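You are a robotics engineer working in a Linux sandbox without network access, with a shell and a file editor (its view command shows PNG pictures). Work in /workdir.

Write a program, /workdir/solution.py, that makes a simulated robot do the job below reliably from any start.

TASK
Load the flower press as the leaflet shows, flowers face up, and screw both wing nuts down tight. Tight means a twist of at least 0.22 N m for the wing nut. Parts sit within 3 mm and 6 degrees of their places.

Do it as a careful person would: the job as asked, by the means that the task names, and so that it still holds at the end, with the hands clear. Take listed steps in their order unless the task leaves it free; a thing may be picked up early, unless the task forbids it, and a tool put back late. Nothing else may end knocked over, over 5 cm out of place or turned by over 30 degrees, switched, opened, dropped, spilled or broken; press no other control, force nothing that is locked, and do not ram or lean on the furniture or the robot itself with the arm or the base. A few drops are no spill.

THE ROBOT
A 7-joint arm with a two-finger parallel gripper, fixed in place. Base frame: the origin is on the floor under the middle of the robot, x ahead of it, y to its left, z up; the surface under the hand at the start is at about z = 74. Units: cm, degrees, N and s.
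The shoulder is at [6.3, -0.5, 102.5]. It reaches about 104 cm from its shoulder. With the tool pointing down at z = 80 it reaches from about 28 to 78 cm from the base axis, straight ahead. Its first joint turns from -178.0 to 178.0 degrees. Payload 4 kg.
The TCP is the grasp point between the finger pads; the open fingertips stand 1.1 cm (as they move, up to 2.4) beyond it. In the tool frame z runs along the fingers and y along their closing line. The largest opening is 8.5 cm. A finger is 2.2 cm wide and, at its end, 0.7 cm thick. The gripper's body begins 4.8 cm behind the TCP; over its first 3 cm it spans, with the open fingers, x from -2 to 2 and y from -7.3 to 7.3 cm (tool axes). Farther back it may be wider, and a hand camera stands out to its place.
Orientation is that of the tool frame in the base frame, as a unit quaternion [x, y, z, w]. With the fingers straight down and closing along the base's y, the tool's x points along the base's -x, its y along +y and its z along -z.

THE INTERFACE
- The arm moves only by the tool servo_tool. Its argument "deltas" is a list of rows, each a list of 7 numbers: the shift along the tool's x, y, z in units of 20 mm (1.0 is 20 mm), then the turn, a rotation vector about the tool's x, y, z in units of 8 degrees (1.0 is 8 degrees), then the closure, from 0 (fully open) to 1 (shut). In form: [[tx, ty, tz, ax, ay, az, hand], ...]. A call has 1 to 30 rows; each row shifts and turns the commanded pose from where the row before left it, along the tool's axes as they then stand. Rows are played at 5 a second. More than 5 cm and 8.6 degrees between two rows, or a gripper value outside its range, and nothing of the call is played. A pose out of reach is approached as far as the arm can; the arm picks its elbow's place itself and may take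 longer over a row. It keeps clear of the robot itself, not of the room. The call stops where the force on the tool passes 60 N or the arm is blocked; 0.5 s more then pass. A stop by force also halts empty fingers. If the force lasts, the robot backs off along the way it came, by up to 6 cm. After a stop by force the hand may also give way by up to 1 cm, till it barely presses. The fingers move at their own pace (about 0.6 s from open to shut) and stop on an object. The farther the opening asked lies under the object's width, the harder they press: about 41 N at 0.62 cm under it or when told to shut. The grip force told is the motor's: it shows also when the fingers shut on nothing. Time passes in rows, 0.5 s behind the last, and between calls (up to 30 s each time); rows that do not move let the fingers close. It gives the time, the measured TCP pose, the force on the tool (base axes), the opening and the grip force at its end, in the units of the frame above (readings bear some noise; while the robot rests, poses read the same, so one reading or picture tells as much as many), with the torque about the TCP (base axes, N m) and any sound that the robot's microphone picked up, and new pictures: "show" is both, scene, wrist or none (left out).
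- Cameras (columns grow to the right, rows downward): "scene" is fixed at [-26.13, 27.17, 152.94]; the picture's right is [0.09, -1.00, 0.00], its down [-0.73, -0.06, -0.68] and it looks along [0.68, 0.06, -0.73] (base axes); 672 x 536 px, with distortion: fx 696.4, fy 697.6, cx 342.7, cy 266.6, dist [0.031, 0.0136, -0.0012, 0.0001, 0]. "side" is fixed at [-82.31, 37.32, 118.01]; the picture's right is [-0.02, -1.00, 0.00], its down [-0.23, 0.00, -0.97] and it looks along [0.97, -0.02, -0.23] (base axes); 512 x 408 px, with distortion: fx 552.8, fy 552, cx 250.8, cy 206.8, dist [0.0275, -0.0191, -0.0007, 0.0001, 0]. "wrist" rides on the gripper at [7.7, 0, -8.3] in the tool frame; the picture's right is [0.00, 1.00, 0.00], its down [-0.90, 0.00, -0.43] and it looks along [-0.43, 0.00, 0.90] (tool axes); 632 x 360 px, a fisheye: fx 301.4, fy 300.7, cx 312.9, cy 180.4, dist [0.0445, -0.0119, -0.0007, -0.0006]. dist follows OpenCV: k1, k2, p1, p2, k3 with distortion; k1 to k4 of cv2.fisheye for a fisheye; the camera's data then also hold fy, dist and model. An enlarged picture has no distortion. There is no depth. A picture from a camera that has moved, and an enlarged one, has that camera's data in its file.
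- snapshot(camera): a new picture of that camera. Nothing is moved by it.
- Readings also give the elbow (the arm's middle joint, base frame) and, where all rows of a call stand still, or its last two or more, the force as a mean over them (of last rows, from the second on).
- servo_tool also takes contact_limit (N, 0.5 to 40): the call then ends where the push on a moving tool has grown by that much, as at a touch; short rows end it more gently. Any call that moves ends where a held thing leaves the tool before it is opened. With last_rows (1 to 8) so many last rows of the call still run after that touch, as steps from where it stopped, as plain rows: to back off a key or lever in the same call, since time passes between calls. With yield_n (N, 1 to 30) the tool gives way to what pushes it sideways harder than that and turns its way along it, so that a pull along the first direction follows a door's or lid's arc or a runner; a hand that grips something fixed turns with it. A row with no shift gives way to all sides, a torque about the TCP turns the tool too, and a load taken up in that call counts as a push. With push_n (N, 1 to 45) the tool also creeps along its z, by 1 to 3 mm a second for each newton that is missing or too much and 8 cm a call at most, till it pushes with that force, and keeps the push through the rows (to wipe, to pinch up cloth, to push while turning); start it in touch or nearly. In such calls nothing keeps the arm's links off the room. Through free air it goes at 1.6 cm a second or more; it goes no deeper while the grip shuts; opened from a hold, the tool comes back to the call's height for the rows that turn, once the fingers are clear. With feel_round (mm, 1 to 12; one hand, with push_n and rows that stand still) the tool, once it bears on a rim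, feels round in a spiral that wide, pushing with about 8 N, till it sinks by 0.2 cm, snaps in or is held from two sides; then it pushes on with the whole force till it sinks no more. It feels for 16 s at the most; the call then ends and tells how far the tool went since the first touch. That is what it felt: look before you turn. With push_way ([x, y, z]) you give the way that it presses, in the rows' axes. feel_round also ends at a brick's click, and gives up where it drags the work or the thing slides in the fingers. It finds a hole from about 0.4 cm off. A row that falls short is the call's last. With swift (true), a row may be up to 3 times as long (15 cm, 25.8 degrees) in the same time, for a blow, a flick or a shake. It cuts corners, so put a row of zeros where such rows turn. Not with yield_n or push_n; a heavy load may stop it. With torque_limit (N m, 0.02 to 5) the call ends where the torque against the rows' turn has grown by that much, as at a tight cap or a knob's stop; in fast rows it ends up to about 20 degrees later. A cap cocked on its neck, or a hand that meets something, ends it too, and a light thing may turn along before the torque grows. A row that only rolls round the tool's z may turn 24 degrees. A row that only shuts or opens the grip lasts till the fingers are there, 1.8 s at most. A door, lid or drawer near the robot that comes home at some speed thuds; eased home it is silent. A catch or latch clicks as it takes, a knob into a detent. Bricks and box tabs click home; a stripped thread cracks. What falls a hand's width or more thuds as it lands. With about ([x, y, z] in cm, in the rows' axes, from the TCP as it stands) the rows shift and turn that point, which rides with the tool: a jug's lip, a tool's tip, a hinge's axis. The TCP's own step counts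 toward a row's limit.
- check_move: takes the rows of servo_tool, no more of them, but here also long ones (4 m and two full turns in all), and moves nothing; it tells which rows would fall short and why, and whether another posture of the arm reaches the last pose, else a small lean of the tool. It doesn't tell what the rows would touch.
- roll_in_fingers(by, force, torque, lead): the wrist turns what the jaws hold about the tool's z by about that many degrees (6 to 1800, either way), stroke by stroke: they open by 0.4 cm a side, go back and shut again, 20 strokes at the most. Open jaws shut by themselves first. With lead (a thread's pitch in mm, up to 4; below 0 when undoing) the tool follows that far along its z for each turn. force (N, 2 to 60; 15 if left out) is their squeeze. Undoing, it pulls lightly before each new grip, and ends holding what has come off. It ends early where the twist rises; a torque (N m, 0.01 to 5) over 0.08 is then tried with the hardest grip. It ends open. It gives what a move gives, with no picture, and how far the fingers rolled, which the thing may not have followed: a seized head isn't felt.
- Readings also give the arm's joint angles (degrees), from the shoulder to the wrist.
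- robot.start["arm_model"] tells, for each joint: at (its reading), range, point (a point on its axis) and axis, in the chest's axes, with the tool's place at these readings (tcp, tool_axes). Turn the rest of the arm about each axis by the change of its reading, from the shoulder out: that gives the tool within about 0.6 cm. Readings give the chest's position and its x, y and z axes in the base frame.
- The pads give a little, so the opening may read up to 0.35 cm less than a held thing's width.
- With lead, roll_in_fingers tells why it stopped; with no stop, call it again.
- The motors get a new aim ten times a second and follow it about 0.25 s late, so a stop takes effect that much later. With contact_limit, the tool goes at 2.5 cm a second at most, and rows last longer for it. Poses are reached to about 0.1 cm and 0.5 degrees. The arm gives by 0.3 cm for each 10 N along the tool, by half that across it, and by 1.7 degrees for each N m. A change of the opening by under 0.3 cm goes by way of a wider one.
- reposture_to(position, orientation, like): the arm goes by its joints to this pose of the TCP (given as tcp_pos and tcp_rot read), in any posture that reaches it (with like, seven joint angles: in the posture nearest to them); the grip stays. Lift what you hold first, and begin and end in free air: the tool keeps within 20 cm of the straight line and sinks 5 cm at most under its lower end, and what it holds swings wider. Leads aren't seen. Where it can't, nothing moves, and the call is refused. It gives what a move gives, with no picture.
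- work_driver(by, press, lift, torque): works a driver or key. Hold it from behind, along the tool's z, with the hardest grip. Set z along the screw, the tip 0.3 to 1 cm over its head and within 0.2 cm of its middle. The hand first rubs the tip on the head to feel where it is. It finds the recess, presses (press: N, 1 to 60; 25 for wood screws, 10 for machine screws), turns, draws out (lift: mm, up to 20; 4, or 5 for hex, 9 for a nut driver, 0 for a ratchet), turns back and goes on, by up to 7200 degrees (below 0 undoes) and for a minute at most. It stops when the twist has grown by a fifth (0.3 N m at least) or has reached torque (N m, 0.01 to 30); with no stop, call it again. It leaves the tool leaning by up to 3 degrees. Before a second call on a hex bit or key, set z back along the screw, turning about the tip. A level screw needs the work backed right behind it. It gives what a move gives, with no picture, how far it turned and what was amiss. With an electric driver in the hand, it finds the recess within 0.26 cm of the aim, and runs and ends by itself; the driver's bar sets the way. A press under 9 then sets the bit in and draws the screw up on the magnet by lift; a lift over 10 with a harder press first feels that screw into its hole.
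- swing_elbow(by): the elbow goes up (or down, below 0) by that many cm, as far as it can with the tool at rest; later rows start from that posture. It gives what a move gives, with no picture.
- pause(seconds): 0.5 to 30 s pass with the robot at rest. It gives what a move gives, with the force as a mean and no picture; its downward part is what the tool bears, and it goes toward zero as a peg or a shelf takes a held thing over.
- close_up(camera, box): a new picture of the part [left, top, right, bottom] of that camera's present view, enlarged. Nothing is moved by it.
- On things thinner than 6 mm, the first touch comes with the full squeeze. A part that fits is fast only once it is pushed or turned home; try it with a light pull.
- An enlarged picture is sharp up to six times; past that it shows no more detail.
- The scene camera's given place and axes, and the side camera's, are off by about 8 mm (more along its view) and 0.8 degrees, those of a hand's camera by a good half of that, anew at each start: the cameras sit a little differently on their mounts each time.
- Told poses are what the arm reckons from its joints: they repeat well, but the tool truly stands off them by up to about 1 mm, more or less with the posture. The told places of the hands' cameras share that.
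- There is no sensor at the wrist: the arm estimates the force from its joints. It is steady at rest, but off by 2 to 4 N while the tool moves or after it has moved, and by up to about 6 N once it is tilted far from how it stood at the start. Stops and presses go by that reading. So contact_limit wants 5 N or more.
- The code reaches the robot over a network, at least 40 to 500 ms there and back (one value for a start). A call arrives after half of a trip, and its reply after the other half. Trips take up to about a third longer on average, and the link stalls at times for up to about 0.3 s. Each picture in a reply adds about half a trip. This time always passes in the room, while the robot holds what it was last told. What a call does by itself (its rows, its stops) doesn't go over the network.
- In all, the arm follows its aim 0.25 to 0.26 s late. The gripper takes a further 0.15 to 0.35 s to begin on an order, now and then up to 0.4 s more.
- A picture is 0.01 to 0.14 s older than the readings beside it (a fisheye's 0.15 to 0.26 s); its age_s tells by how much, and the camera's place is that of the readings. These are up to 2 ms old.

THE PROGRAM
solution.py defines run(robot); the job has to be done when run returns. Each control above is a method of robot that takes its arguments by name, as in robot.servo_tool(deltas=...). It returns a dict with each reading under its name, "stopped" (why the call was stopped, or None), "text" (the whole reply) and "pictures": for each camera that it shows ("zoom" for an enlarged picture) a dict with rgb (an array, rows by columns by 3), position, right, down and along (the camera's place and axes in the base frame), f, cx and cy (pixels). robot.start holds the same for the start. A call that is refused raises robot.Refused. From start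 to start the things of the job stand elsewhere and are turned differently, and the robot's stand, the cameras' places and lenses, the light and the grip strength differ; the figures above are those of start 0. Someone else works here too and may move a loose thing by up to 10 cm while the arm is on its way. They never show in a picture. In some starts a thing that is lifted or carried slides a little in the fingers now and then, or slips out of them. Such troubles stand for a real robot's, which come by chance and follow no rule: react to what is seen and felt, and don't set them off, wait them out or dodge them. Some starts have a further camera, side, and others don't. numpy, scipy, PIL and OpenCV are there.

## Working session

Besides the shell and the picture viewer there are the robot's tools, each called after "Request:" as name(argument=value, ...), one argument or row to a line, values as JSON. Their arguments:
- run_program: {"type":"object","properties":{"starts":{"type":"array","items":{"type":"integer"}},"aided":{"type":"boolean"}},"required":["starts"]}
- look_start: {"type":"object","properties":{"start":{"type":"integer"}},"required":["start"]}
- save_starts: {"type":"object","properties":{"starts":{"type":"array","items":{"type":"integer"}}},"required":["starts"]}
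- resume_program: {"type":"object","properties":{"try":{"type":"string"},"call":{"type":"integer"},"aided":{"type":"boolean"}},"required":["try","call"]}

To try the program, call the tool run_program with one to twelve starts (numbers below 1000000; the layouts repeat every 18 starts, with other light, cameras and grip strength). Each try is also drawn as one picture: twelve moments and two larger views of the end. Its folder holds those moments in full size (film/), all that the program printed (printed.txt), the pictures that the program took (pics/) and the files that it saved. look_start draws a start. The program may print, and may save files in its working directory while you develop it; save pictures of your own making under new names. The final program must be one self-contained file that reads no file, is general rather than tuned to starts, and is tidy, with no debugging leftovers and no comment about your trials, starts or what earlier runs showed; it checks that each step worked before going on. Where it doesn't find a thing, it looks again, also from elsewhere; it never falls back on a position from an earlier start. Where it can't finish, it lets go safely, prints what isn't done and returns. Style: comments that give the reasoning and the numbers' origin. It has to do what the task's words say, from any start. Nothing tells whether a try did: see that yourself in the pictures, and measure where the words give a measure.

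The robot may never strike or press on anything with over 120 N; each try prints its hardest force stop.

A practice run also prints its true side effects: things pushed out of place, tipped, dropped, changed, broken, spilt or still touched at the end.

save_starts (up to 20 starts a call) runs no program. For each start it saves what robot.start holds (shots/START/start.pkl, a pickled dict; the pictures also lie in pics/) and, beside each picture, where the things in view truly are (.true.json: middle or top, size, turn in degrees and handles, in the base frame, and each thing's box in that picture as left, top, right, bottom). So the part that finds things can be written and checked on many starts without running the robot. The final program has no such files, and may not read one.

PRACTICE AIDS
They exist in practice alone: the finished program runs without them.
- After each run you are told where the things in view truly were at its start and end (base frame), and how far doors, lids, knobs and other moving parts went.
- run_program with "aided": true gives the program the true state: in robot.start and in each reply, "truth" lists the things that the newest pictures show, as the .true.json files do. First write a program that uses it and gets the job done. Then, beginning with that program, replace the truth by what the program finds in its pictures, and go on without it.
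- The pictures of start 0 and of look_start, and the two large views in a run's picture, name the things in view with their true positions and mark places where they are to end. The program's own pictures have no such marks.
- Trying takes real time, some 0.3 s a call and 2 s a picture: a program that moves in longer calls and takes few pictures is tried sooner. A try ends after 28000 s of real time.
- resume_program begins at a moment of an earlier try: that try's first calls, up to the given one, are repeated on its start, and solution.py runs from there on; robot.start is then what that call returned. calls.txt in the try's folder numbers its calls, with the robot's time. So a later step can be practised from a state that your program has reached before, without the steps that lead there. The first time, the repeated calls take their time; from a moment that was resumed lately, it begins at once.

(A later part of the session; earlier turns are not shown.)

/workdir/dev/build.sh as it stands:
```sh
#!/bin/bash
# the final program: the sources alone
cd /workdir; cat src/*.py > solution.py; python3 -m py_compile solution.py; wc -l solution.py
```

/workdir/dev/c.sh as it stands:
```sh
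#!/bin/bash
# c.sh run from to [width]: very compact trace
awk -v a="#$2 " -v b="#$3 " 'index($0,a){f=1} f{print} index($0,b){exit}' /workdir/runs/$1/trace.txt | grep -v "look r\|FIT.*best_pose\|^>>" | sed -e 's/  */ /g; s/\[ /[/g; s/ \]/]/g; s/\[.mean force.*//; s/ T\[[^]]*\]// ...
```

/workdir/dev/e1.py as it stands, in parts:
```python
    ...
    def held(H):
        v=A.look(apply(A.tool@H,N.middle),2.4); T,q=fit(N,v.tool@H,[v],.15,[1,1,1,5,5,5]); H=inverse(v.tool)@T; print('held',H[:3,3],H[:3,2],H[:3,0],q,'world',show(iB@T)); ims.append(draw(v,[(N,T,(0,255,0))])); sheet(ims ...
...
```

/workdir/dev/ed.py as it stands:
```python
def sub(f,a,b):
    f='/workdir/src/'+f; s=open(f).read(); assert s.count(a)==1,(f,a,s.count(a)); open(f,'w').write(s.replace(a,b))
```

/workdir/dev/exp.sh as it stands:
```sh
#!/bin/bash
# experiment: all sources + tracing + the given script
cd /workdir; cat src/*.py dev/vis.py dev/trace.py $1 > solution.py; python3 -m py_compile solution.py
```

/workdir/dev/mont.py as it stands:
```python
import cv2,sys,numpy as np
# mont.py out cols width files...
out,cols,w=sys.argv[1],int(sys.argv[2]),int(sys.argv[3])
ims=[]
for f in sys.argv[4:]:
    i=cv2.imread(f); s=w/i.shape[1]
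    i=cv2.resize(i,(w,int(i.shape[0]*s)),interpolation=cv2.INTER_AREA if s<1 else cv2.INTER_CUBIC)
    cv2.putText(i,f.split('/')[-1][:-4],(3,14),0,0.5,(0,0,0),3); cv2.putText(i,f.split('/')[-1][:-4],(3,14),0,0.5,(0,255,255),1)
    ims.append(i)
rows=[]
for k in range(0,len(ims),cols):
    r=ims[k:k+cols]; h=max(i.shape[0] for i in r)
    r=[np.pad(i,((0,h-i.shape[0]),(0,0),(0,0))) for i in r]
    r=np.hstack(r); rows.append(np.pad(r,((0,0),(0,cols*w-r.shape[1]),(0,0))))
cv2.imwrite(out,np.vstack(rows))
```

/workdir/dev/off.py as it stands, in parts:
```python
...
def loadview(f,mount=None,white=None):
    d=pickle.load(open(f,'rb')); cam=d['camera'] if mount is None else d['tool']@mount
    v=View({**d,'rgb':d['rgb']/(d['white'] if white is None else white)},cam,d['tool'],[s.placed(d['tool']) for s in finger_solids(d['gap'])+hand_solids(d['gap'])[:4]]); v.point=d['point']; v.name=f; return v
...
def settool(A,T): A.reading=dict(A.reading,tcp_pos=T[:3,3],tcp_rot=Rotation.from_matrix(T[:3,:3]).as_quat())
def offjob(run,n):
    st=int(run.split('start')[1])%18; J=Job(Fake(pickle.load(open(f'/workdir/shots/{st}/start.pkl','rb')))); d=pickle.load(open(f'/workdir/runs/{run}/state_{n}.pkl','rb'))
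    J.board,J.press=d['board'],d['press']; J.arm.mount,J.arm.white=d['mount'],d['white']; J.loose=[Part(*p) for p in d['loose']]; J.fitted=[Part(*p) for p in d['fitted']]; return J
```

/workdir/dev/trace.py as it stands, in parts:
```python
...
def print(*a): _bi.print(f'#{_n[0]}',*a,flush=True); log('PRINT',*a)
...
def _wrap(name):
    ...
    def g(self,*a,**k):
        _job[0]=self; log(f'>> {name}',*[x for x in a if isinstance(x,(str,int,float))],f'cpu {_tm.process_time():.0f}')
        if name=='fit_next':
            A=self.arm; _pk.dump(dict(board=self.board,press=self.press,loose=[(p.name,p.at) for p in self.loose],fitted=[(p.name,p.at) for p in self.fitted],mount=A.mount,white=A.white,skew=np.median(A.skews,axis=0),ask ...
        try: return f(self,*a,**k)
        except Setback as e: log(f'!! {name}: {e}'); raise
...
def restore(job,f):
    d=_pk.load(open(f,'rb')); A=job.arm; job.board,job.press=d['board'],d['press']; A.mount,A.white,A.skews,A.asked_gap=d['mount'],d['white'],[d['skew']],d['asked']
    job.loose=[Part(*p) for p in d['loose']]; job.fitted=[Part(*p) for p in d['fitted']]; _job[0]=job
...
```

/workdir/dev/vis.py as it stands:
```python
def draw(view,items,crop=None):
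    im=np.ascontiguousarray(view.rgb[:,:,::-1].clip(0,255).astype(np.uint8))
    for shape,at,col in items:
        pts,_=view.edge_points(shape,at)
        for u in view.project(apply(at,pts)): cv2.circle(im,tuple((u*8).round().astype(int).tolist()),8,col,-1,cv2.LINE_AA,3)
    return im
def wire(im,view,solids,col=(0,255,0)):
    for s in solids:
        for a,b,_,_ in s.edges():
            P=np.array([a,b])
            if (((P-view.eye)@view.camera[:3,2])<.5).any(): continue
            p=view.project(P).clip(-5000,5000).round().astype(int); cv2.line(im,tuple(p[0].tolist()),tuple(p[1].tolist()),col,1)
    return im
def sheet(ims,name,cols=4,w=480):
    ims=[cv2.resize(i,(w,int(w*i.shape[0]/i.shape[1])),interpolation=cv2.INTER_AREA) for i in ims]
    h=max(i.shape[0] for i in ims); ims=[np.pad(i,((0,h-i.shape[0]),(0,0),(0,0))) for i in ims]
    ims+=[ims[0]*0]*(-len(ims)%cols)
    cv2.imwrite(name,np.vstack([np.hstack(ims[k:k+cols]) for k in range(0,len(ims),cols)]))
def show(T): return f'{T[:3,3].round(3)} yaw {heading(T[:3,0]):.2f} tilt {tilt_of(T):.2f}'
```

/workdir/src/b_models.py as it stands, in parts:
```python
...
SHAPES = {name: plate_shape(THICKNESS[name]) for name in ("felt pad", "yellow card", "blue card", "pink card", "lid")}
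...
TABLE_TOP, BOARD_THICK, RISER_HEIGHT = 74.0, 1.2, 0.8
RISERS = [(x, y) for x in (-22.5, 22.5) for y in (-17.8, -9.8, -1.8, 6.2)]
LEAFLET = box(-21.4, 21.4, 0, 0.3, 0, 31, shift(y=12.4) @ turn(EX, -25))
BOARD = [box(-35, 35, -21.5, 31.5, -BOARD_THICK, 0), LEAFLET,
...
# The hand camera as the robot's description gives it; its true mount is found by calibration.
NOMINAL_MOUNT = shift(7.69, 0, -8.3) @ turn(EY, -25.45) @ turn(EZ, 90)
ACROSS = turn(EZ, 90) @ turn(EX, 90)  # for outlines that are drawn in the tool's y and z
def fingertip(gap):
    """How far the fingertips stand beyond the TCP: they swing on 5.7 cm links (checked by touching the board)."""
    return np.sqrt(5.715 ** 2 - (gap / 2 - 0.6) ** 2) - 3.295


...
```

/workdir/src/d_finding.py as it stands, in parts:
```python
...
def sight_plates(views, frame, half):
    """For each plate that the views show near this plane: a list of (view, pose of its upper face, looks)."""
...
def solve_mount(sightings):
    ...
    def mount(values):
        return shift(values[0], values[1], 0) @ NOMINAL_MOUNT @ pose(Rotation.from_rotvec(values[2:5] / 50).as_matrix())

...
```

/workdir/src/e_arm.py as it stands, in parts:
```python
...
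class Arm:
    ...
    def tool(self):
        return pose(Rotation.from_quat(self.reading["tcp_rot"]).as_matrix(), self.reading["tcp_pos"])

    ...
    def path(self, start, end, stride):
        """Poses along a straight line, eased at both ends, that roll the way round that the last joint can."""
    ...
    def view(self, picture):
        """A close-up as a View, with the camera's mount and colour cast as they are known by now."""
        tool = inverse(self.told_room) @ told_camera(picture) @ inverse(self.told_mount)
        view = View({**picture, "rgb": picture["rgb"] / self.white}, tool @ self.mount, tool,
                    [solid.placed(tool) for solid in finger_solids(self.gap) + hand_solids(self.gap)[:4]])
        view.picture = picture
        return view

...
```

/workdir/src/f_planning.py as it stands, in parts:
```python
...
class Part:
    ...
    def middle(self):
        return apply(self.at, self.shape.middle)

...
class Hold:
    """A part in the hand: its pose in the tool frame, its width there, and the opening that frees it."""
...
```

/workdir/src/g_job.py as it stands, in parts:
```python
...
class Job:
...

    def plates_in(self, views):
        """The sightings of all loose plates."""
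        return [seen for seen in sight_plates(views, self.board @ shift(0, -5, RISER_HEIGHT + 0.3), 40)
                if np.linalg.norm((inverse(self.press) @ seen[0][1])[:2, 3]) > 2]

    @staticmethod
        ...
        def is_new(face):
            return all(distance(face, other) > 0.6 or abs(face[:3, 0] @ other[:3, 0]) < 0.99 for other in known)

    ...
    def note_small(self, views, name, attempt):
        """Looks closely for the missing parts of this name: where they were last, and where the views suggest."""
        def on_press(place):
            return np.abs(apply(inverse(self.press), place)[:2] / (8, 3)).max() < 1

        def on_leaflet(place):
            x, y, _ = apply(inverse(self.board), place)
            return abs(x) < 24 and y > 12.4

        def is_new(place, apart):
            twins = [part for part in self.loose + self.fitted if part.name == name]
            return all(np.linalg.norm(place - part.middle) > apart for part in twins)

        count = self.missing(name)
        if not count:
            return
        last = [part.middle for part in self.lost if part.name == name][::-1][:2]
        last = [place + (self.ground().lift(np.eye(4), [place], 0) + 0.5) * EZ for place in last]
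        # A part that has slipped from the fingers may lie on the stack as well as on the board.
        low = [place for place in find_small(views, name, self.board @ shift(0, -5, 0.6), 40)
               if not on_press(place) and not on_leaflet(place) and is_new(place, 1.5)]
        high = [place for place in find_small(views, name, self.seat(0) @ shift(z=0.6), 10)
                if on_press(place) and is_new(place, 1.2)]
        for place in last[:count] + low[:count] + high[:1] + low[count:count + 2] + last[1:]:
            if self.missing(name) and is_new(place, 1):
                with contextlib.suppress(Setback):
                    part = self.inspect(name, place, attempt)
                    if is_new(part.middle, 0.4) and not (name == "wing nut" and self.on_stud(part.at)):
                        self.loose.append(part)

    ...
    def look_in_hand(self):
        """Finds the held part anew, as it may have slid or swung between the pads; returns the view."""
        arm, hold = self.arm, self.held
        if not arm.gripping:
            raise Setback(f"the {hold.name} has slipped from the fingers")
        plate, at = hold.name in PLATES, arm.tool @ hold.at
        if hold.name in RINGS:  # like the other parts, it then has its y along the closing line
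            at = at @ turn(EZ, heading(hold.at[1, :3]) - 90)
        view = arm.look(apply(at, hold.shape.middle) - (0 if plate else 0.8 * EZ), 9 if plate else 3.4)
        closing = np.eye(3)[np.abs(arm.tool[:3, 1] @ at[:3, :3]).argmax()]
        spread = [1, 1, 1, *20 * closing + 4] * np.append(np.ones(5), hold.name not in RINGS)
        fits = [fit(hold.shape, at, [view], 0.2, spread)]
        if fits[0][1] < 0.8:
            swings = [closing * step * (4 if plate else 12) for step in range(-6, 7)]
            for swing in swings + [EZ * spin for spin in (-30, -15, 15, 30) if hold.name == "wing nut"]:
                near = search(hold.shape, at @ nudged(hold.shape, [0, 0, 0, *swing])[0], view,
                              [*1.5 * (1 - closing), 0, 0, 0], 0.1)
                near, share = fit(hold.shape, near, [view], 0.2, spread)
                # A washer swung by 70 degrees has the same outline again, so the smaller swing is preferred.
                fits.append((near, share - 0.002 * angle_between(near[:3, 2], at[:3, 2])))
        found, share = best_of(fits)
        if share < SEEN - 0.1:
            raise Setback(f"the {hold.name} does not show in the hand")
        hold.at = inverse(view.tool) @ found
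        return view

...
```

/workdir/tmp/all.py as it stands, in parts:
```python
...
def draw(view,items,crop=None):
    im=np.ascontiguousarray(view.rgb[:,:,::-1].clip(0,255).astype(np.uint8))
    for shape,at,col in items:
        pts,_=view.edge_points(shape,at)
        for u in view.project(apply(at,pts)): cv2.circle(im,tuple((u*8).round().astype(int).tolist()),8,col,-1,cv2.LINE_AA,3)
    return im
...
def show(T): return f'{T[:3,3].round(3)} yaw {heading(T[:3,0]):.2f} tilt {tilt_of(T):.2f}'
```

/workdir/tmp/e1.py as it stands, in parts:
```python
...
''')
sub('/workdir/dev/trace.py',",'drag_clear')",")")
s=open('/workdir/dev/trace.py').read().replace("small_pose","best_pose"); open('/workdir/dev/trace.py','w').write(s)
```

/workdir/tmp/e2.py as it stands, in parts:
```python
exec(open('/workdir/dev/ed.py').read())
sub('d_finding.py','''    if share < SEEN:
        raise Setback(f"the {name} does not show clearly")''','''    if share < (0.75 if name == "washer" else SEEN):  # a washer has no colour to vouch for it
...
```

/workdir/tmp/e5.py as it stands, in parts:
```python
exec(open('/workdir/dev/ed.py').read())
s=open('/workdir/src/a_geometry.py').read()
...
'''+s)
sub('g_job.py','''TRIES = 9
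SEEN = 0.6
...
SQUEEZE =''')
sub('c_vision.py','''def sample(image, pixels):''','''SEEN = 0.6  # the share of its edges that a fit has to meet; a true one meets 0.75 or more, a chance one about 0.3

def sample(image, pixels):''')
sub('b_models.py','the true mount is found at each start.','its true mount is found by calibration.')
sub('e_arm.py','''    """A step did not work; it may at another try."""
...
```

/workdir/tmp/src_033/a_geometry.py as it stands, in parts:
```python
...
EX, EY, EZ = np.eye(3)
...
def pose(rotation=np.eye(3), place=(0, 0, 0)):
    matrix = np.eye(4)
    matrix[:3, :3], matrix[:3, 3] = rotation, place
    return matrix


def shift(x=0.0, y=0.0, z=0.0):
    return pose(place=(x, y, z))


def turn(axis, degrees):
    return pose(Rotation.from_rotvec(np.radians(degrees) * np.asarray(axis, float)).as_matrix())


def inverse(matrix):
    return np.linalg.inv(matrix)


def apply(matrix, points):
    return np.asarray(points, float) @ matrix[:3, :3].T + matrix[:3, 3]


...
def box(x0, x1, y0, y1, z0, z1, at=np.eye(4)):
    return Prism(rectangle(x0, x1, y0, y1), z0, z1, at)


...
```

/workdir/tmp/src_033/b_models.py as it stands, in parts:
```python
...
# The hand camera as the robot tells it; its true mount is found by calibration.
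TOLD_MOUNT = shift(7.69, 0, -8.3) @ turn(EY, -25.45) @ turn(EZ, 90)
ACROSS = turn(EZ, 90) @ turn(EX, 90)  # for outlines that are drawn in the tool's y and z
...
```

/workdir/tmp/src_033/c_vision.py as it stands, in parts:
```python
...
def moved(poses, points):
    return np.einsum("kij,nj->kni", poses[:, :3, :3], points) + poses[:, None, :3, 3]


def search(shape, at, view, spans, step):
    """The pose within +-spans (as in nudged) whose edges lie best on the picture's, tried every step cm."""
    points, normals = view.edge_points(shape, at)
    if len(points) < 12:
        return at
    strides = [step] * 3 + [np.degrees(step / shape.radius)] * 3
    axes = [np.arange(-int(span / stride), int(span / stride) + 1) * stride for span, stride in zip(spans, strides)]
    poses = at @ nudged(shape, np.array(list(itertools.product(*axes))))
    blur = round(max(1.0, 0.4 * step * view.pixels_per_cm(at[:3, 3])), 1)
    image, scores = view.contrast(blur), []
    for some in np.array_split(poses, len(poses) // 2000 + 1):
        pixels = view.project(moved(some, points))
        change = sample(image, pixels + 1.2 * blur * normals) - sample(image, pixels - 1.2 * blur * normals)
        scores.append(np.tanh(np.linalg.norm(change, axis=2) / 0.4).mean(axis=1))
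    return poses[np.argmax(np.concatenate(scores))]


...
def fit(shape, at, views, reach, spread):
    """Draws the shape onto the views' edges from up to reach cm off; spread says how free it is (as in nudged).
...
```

```bash
cd /workdir; cat > tmp/e.py <<'EOF'
import sys; sys.path.insert(0,'/workdir/dev')
from ed import sub
sub('g_job.py','''    def plates_in(self, views):
        """The sightings of all loose plates."""
        return [seen for seen in sight_plates(views, self.board @ shift(0, -5, RISER_HEIGHT + 0.3), 40)
                if np.linalg.norm((inverse(self.press) @ seen[0][1])[:2, 3]) > 2]
''','''    def on_press(self, place):
        return np.abs(apply(inverse(self.press), place)[:2] / (8, 3)).max() < 1

    def on_leaflet(self, place):
        """What seems to lie there is one of the leaflet's drawings."""
        x, y, _ = apply(inverse(self.board), place)
        return abs(x) < 24 and y > LEAFLET_Y

    def plates_in(self, views):
        """The sightings of all loose plates."""
        return [seen for seen in sight_plates(views, self.board @ shift(0, -5, RISER_HEIGHT + 0.3), 40)
                if not self.on_press(seen[0][1][:3, 3]) and not self.on_leaflet(seen[0][1][:3, 3])]
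''')
sub('g_job.py','''        def on_press(place):
            return np.abs(apply(inverse(self.press), place)[:2] / (8, 3)).max() < 1

        def on_leaflet(place):
            x, y, _ = apply(inverse(self.board), place)
            return abs(x) < 24 and y > 12.4

''','')
sub('g_job.py','''if not on_press(place) and not on_leaflet(place) and is_new(place, 1.5)]''','''if not self.on_press(place) and not self.on_leaflet(place) and is_new(place, 1.5)]''')
sub('g_job.py','''                if on_press(place) and is_new(place, 1.2)]''','''                if self.on_press(place) and is_new(place, 1.2)]''')
sub('b_models.py','''LEAFLET = box(-21.4, 21.4, 0, 0.3, 0, 31, shift(y=12.4) @ turn(EX, -25))''','''LEAFLET_Y = 12.4
LEAFLET = box(-21.4, 21.4, 0, 0.3, 0, 31, shift(y=LEAFLET_Y) @ turn(EX, -25))''')
sub('d_finding.py','''        return shift(values[0], values[1], 0) @ NOMINAL_MOUNT @ pose(Rotation.from_rotvec(values[2:5] / 50).as_matrix())''',
'''        return shift(*values[:2]) @ NOMINAL_MOUNT @ pose(Rotation.from_rotvec(values[2:5] / 50).as_matrix())''')
s=open('/workdir/dev/trace.py').read()
s=s.replace('TOLD_MOUNT','NOMINAL_MOUNT').replace("skew=np.median(A.skews,axis=0)","told=(A.told_mount,A.told_room),skew=A.told_room[:3,3]")
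s=s.replace("A.mount,A.white,A.skews,A.asked_gap=d['mount'],d['white'],[d['skew']],d['asked']","A.mount,A.white,A.asked_gap=d['mount'],d['white'],d['asked']; A.told_mount,A.told_room=d['told']")
open('/workdir/dev/trace.py','w').write(s)
EOF
python3 tmp/e.py; awk 'length>120{print FILENAME":"FNR": "$0}' src/*.py; dev/build.sh; dev/exp.sh; cat dev/inject.py; for s in 51 53 54 55 57 58 59 60 61; do grep -c "" runs/033_start$s/trace.txt; done | xargs; dev/c.sh 033_start56 296 312 170
```

```text
1914 solution.py
# dev only: lets go of the part at a random moment of its carry, to practise the recovery
_rng=np.random.default_rng(); _inj=dict(arm=False,count={})
def _t_on(self,x,_f=Job.thread_on):
    k=len(self.fitted); c=_inj['count'].get(k,0)
    if self.held.name in DROP and _rng.random()<(globals().get('PDROP',1) if c==0 else 0): _inj['arm']=True
    _inj['count'][k]=c+1
    return _f(self,x)
Job.thread_on=_t_on
def _play(self,rows,_f=Arm.play,**o):
    if _inj['arm'] and len(rows)>4:
        _inj['arm']=False; n=len(rows)-3; k=int(_rng.integers(int(n*globals().get('EARLIEST',.1)),n+1)); c=float(np.clip(1-self.asked_gap/OPEN,0,1)); c2=max(0,1-(self.gap+.7)/OPEN)
        R=[[*map(float,r),c] for r in rows[:k]]+[[*map(float,r),c2] for r in (list(rows[k:k+3]))]+[[0]*6+[c2]]*2
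        for i in range(0,len(R),30): self.reading=self.ask('servo_tool',deltas=R[i:i+30])
        _f(self,[np.zeros(6)]*3); log('DROPPED',_job[0].held.name,k,n,rel(self.tool@_job[0].held.at)); return True
    return _f(self,rows,**o)
Arm.play=_play
def _nf(self,views,name,place,_f=Job.note_fallen):
    seen={}
    for v in views:
        for t in (_pk.load(open(f'views/{v.picture["n"]:04d}.pkl','rb'))['truth'] or []):
            if t['name'].split()[0]==name.split()[0] or (name=='lid' and 'lid' in t['name']): seen[tuple(t['centre'])]=t
    for t in seen.values():
        p=apply(inverse(self.board),t['centre'])
        if t['tilt'] or abs(t['yaw']+45)>1 or (abs(abs(p[0])-22.5)>.5 and np.hypot(*p[:2])>.3): log('TRUE',name,p.round(1),'yaw',t['yaw']+45,'tilt',t['tilt'])
    _pk.dump(dict(views=[v.picture['n'] for v in views],name=name,place=place,truth=list(seen.values()),board=self.board,press=self.press,loose=[(p.name,p.at) for p in self.loose],fitted=[(p.name,p.at) for p in self.fitted]),open(f'fallen_{_n[0]}.pkl','wb'))
    part=_f(self,views,name,place); log('FOUND',name,apply(inverse(self.board),part.middle).round(1),rel(part.at)[-24:],[v.picture['n'] for v in views][::6]); return part
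Job.note_fallen=_nf
def _ns(self,views,name,attempt,_f=Job.note_small):
    if self.fitted:
        seen={}
        for v in views:
            for t in (_pk.load(open(f'views/{v.picture["n"]:04d}.pkl','rb'))['truth'] or []):
                if t['name'].split()[-1]==name.split()[-1]: seen[tuple(t['centre'])]=t
        for t in seen.values(): log('TRUE',name,apply(inverse(self.board),t['centre']).round(1),'tilt',t['tilt'])
    _f(self,views,name,attempt)
    if self.fitted:
        for p in self.loose:
            if p.name==name: log('FOUND',name,apply(inverse(self.board),p.middle).round(1),'tilt',round(tilt_of(p.at)),[v.picture['n'] for v in views][::6])
Job.note_small=_ns
def _run(robot):
    job=Job(robot); job.find_board(); insist(job.prepare,3)
    try:
        while len(job.fitted)<UPTO: insist(lambda attempt: job.try_again(attempt) if attempt else job.fit_next(), TRIES)
    except Setback as e: print('STOPPED',e,len(job.fitted))
    with contextlib.suppress(Setback): job.free_hand()
830 832 885 855 857 823 829 819 866
 #296 follow n=11 {'contact_limit': 6} p[45.1, 50.31, 85.63] F[1.7, 0.8, -0.5] gap 1.84 12.0 
FIT 149 look_in_hand washer share 0.75 at [-5.90 -0.00 5.52] yaw -119.87 tilt 0.39 moved [-0.01 0.02 -0.21] [-0.1 0.4 0.]
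FIT 150 look_in_hand washer share 0.67 at [-6.03 -0.21 5.47] yaw -119.87 tilt 61.89 moved [-0.28 -0.04 -0.58] [-0.9 10.2 0.1]
FIT 151 look_in_hand washer share 0.73 at [-5.96 -0.11 5.58] yaw -120.02 tilt 57.62 moved [-0.13 -0.01 -0.25] [-0.3 2.4 -0.]
FIT 152 look_in_hand washer share 0.73 at [-5.97 -0.12 5.56] yaw -119.87 tilt 57.44 moved [0.23 0.08 0.49] [-0.3 -9.4 0.]
FIT 153 look_in_hand washer share 0.77 at [-5.90 -0.00 5.50] yaw -119.86 tilt 0.23 moved [0.23 0.08 0.43] [-0.1 12.3 0.]
FIT 154 look_in_hand washer share 0.75 at [-5.90 -0.00 5.52] yaw -119.88 tilt 0.40 moved [-0.10 -0.00 -0.20] [-0.1 0.5 0.]
FIT 155 look_in_hand washer share 0.75 at [-5.89 0.00 5.53] yaw -119.89 tilt 0.53 moved [-0.41 -0.08 -0.69] [-0.1 -11.4 -0.]
 #298 grip n=1 p[45.1, 50.31, 85.64] F[0.5, 0.6, -0.5] gap 3.02 0.1 
 #299 follow n=7 p[45.07, 50.27, 88.57] F[0.9, 1.1, -0.4] gap 3.02 0.0 
 #300 grip n=1 p[45.07, 50.27, 88.55] F[1.1, 0.1, 0.0] gap 8.5 0.0 
 #301 follow n=4 p[43.74, 49.98, 88.83] F[1.0, 0.7, 0.2] gap 8.5 0.0 
FIT 156 check_seated washer share 0.75 at [-5.91 0.02 5.47] yaw -0.07 tilt 0.10 moved [0.06 0.04 -0.15] [0.1 -0.1 0.]
!! check_seated: the washer does not lie on its seat
!! fit_next: the washer does not lie on its seat
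PRINT Trying again: the washer does not lie on its seat.
 #303 follow n=6 p[43.72, 49.93, 91.3] F[-0.1, 0.8, -0.4] gap 8.5 0.0 
 #304 grip n=1 p[43.72, 49.93, 91.3] F[0.1, 0.7, -0.3] gap 8.5 0.1 
 #305 follow n=8 p[44.19, 49.06, 88.82] F[1.0, 1.5, -0.9] gap 8.5 0.1 
FIT 157 check_seated washer share 0.80 at [-5.86 0.00 5.49] yaw -0.07 tilt 0.08 moved [0.08 0.00 -0.13] [0.1 0. 0.]
!! check_seated: the washer does not lie on its seat
 #307 follow n=6 p[44.22, 49.06, 91.34] F[-0.5, 0.5, -0.1] gap 8.5 0.1 
 #308 grip n=1 p[44.22, 49.06, 91.34] F[0.3, 0.0, 0.3] gap 8.5 0.1 
 #309 follow n=16 p[33.63, 54.03, 98.05] F[1.3, 0.9, -1.6] gap 8.5 0.1 
 #311 follow n=16 p[30.09, 53.38, 98.04] F[2.3, -0.2, -1.7] gap 8.5 0.1 
```

```bash
cd /workdir; awk '/#311 /{f=1} f' runs/033_start56/trace.txt | grep "^>>\|^!!\|GRASP\|check_seated" | head -24 | cut -c1-150; python3 dev/mont.py tmp/m.png 3 400 runs/033_start56/fits/149_* runs/033_start56/fits/156_* runs/033_start56/fits/157_*
```

```text
>> check_plates cpu 135
>> inspect washer 0 cpu 138
>> fit_next cpu 140
>> take cpu 140
GRASP washer w 1.91 open 3.01 tool [-6.411 -2.873  7.315] yaw 90.06 tilt 138.00 roll 10 in hand [-1.127  0.     2.289] yaw 53.38 tilt 138.00 next 0.0
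>> thread_on -5.9 cpu 141
>> slide_down cpu 142
>> check_seated washer -5.9 0 cpu 142
FIT 171 check_seated washer share 0.80 at [-5.975 -0.002  5.662] yaw -0.07 tilt 0.06 moved [0.035 0.002 0.034] [ 0.1  0.  -0. ]
>> fit_next cpu 142
>> take cpu 142
GRASP washer w 1.91 open 3.01 tool [ 2.813 -9.487  3.151] yaw 75.06 tilt 180.00 roll 14 in hand [0.    0.    2.159] yaw 30.00 tilt 180.00 next 0.0
>> thread_on 5.9 cpu 142
>> slide_down cpu 143
>> check_seated washer 5.9 0 cpu 143
FIT 187 check_seated washer share 0.85 at [ 5.842 -0.103  5.66 ] yaw -0.07 tilt 0.06 moved [-0.03  -0.021  0.033] [ 0.  -0.1  0. ]
>> fit_next cpu 144
>> take cpu 144
GRASP wing nut w 3.44 open 4.54 tool [-10.074   5.966   2.987] yaw 86.90 tilt 180.00 roll 13 in hand [ 0.    -0.     2.859] yaw -90.00 tilt 180.00 nex
>> thread_on -5.9 cpu 144
>> start_nut -5.9 cpu 145
>> tighten -5.9 cpu 145
>> fit_next cpu 155
>> take cpu 155
```

View /workdir/tmp/m.png

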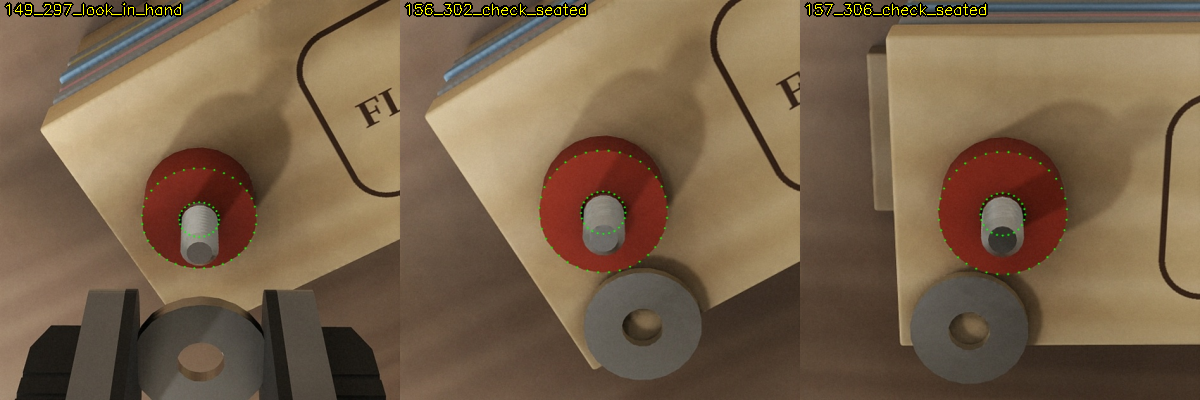

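```bash
cd /workdir; dev/c.sh 033_start56 280 296 150; ls runs/033_start56/fits | grep "_2[89][0-9]_" | xargs
```

```text
 #280 grip n=1 p[54.06, 42.26, 82.48] F[-0.5, -1.1, 1.1] gap 2.95 0.0 
 #281 follow n=7 p[53.98, 42.27, 85.43] F[1.2, -0.1, -1.5] gap 2.99 0.2 
 #282 grip n=1 p[53.98, 42.26, 85.41] F[1.2, 0.1, -2.2] gap 8.53 0.1 
 #283 follow n=4 p[52.12, 41.62, 88.82] F[1.3, -0.3, -0.2] gap 8.53 0.0 
FIT 140 check_seated buffer share 0.79 at [5.88 -0.00 4.83] yaw -0.07 tilt 0.12 moved [0.02 0.02 0.00] [0. -0.1 -0.]
GRASP washer w 1.91 open 3.01 tool [-2.77 -9.49 3.14] yaw 60.06 tilt 180.00 roll 35 in hand [0. 0. 2.15] yaw 15.00 tilt 180.00 next 0.0
 #285 grip n=1 p[52.12, 41.62, 88.79] F[0.7, -0.1, -1.1] gap 3.02 0.0 
 #286 follow n=7 p[41.15, 41.56, 81.3] F[2.2, 0.4, -0.4] gap 3.02 0.1 
FIT 141 take washer share 1.00 at [-2.82 -9.61 0.94] yaw 45.06 tilt 0.27 moved [-0.12 -0.04 -0.03] [0.1 -0.2 -0.]
FIT 142 take washer share 1.00 at [-2.82 -9.61 0.94] yaw 45.06 tilt 0.25 moved [0.08 0.02 0.16] [0.1 -0.2 -0.]
 #288 follow n=12 {'contact_limit': 7} p[41.07, 41.57, 78.32] F[0.7, 1.9, -1.1] gap 3.02 0.0 
 #289 settle n=3 p[41.05, 41.53, 78.18] F[0.5, 1.5, -0.4] gap 3.02 0.1 
 #290 grip n=1 p[41.01, 41.49, 78.19] F[0.7, 0.0, 0.1] gap 1.84 12.8 
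 #291 follow n=5 p[41.06, 41.51, 79.7] F[1.4, -1.1, -0.1] gap 1.84 12.5 
 #292 follow n=12 p[45.02, 50.37, 85.44] F[1.3, 0.1, -0.5] gap 1.84 12.5 
FIT 143 look_in_hand washer share 0.54 at [-6.21 -0.45 8.40] yaw -124.75 tilt 4.63 moved [0.09 -0.00 0.20] [-1.2 -4.1 -0.1]
FIT 144 look_in_hand washer share 0.70 at [-5.97 -0.10 5.6] yaw -124.70 tilt 56.86 moved [-0.78 -0.17 -1.53] [-0.1 15.5 -0.1]
FIT 145 look_in_hand washer share 0.70 at [-5.89 0.00 5.55] yaw -124.71 tilt 0.82 moved [-0.63 -0.14 -1.13] [0.2 1.1 0.]
FIT 146 look_in_hand washer share 0.73 at [-5.89 0.00 5.56] yaw -124.77 tilt 0.96 moved [-0.73 -0.16 -1.38] [0.2 -10.7 -0.]
FIT 147 look_in_hand washer share 0.72 at [-5.89 0.01 5.57] yaw -124.81 tilt 1.12 moved [-0.88 -0.19 -1.65] [0.2 -22.5 -0.]
FIT 148 sight_stud other share 0.84 at [-5.92 -0.05 0.01] yaw -0.07 tilt 0.00 moved [-0.00 0.00 0.] [0. 0. 0.]
 #294 follow n=5 p[45.07, 50.28, 86.92] F[0.8, 0.2, -0.3] gap 1.84 11.9 
 #295 settle n=3 p[45.0, 50.33, 86.93] F[-0.5, 0.2, -0.8] gap 1.84 12.4 
 #296 follow n=11 {'contact_limit': 6} p[45.1, 50.31, 85.63] F[1.7, 0.8, -0.5] gap 1.84 12.0 
140_284_check_seated.jpg 141_287_take.jpg 142_287_take.jpg 143_293_look_in_hand.jpg 144_293_look_in_hand.jpg 145_293_look_in_hand.jpg 146_293_look_in_hand.jpg 147_293_look_in_hand.jpg 148_293_sight_stud.jpg 149_297_look_in_hand.jpg 150_297_look_in_hand.jpg 151_297_look_in_hand.jpg 152_297_look_in_hand.jpg 153_297_look_in_hand.jpg 154_297_look_in_hand.jpg 155_297_look_in_hand.jpg
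```

```bash
cd /workdir; python3 dev/mont.py tmp/m.png 2 450 runs/033_start56/fits/143_* runs/033_start56/fits/146_*; grep -h "FIT.*look_in_hand washer" runs/03[23]_*/trace.txt | awk '{print $6}' | sort -n | xargs | cut -c1-700; grep -h -A1 "grip n=1.*gap 1\.[789]" runs/033_start5[1-9]/trace.txt | grep -o "gap 1\.[789][0-9]* [0-9.]*" | sort | uniq -c | sort -k3 | head -30 | xargs
```

```text
0.32 0.52 0.52 0.54 0.55 0.60 0.60 0.60 0.61 0.61 0.61 0.61 0.61 0.61 0.61 0.61 0.61 0.61 0.61 0.62 0.62 0.62 0.62 0.62 0.62 0.62 0.62 0.63 0.63 0.63 0.63 0.63 0.63 0.63 0.63 0.64 0.64 0.64 0.64 0.64 0.64 0.64 0.64 0.64 0.64 0.65 0.65 0.65 0.65 0.65 0.65 0.65 0.65 0.66 0.66 0.66 0.66 0.66 0.66 0.66 0.66 0.66 0.67 0.67 0.67 0.67 0.67 0.67 0.67 0.67 0.68 0.68 0.68 0.68 0.68 0.68 0.69 0.69 0.69 0.69 0.69 0.70 0.70 0.70 0.70 0.70 0.70 0.70 0.70 0.70 0.70 0.71 0.72 0.72 0.73 0.73 0.73 0.73 0.73 0.73 0.74 0.75 0.75 0.75 0.75 0.75 0.75 0.75 0.75 0.75 0.75 0.75 0.75 0.75 0.75 0.75 0.75 0.75 0.75 0.75 0.75 0.76 0.76 0.76 0.76 0.77 0.77 0.77 0.77 0.77 0.77 0.77 0.77 0.77 0.77 0.77 0.77 0.78 0.78 0.78 
2 gap 1.75 11.2 1 gap 1.75 8.6 1 gap 1.75 9.4 1 gap 1.76 10.5 1 gap 1.76 11.3 1 gap 1.76 11.4 1 gap 1.76 13.1 1 gap 1.76 13.2 1 gap 1.76 16.5 1 gap 1.76 16.6 1 gap 1.77 13.1 1 gap 1.77 13.3 1 gap 1.77 20.2 1 gap 1.77 20.6 1 gap 1.79 13.9 1 gap 1.79 14.3 1 gap 1.8 11.5 1 gap 1.8 12.9 1 gap 1.8 13.1 1 gap 1.82 10.5 1 gap 1.82 10.8 1 gap 1.82 12.5 1 gap 1.82 13.0 1 gap 1.82 16.9 1 gap 1.82 17.2 1 gap 1.83 14.5 1 gap 1.83 15.1 1 gap 1.83 15.3 1 gap 1.83 15.5 1 gap 1.84 12.5
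```

View /workdir/tmp/m.png

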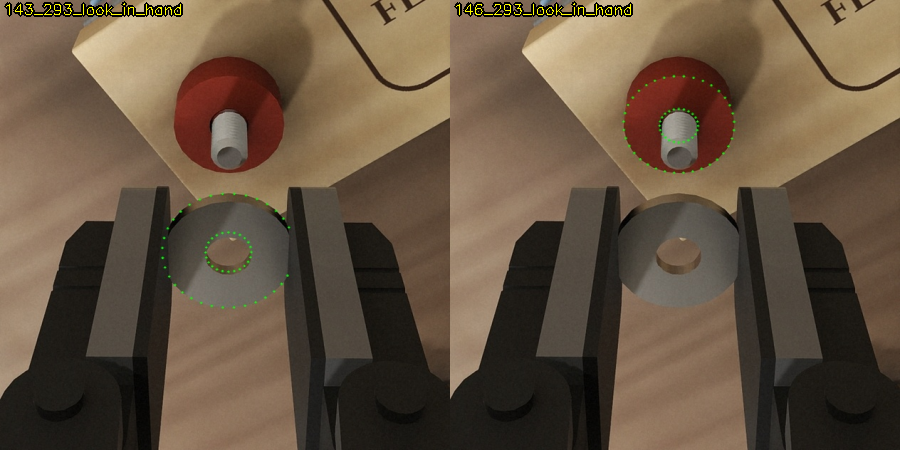

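```bash
cd /workdir; cat > tmp/e.py <<'EOF'
import sys; sys.path.insert(0,'/workdir/dev')
from ed import sub
sub('c_vision.py','''def search(shape, at, view, spans, step):
    """The pose within +-spans (as in nudged) whose edges lie best on the picture's, tried every step cm."""
''','''def search(shape, at, view, spans, step, possible=lambda poses: True):
    """The possible pose within +-spans (as in nudged) whose edges lie best on the picture's, tried every step cm."""
''')
sub('c_vision.py','''    return poses[np.argmax(np.concatenate(scores))]
''','''    return poses[np.argmax(np.concatenate(scores) * possible(poses))]
''')
sub('g_job.py','''        fits = [fit(hold.shape, at, [view], 0.2, spread)]
        if fits[0][1] < 0.8:
''','''
        def within_pads(poses):
            """A small part's middle is at most half its height off the pads; what looks alike beyond is another."""
            x, _, z = moved(inverse(view.tool) @ poses, [hold.shape.middle])[:, 0].T
            off = np.hypot(np.maximum(np.abs(x) - 1.1, 0), np.maximum(z - fingertip(arm.gap), 0))
            return plate | (off < hold.shape.middle[2] + 0.4)

        fits = [fit(hold.shape, at, [view], 0.2, spread)]
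        if fits[0][1] < 0.8:
''')
sub('g_job.py','''                              [*1.5 * (1 - closing), 0, 0, 0], 0.1)
''','''                              [*1.5 * (1 - closing), 0, 0, 0], 0.1, within_pads)
''')
EOF
python3 tmp/e.py; dev/build.sh; cat > tmp/t.py <<'EOF'
exec(open('/workdir/dev/off.py').read())
J=offjob('033_start56',284)
v=loadview('/workdir/runs/033_start56/views/0293.pkl')
A=J.arm; settool(A,v.tool); A.reading['finger_gap']=1.84; A.reading['grip_force']=12
A.look=lambda p,r:v
J.held=Hold('washer',shift(0,0,2.15)@turn(EZ,15)@turn(EX,180),1.91,3.01)
J.look_in_hand(); print(show(J.held.at))
cv2.imwrite('/workdir/tmp/m.png',draw(v,[(SHAPES['washer'],v.tool@J.held.at,(0,255,0))]))
EOF
ls runs/033_start56/state_2*; python3 tmp/t.py
```

```text
1921 solution.py
runs/033_start56/state_212.pkl
runs/033_start56/state_237.pkl
runs/033_start56/state_260.pkl
runs/033_start56/state_284.pkl
[0.007 0.031 2.123] yaw 180.00 tilt 178.57
```

View /workdir/tmp/m.png

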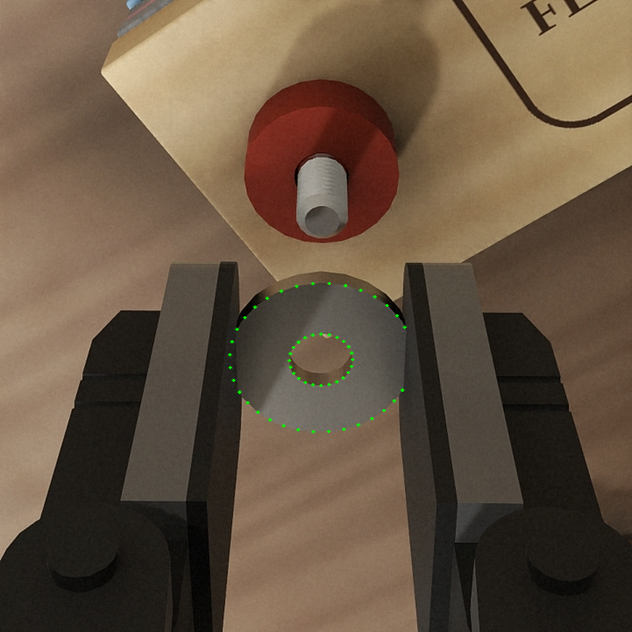

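```bash
cd /workdir; dev/exp.sh; cp -r src tmp/src_034
```

```text
(no output)
```

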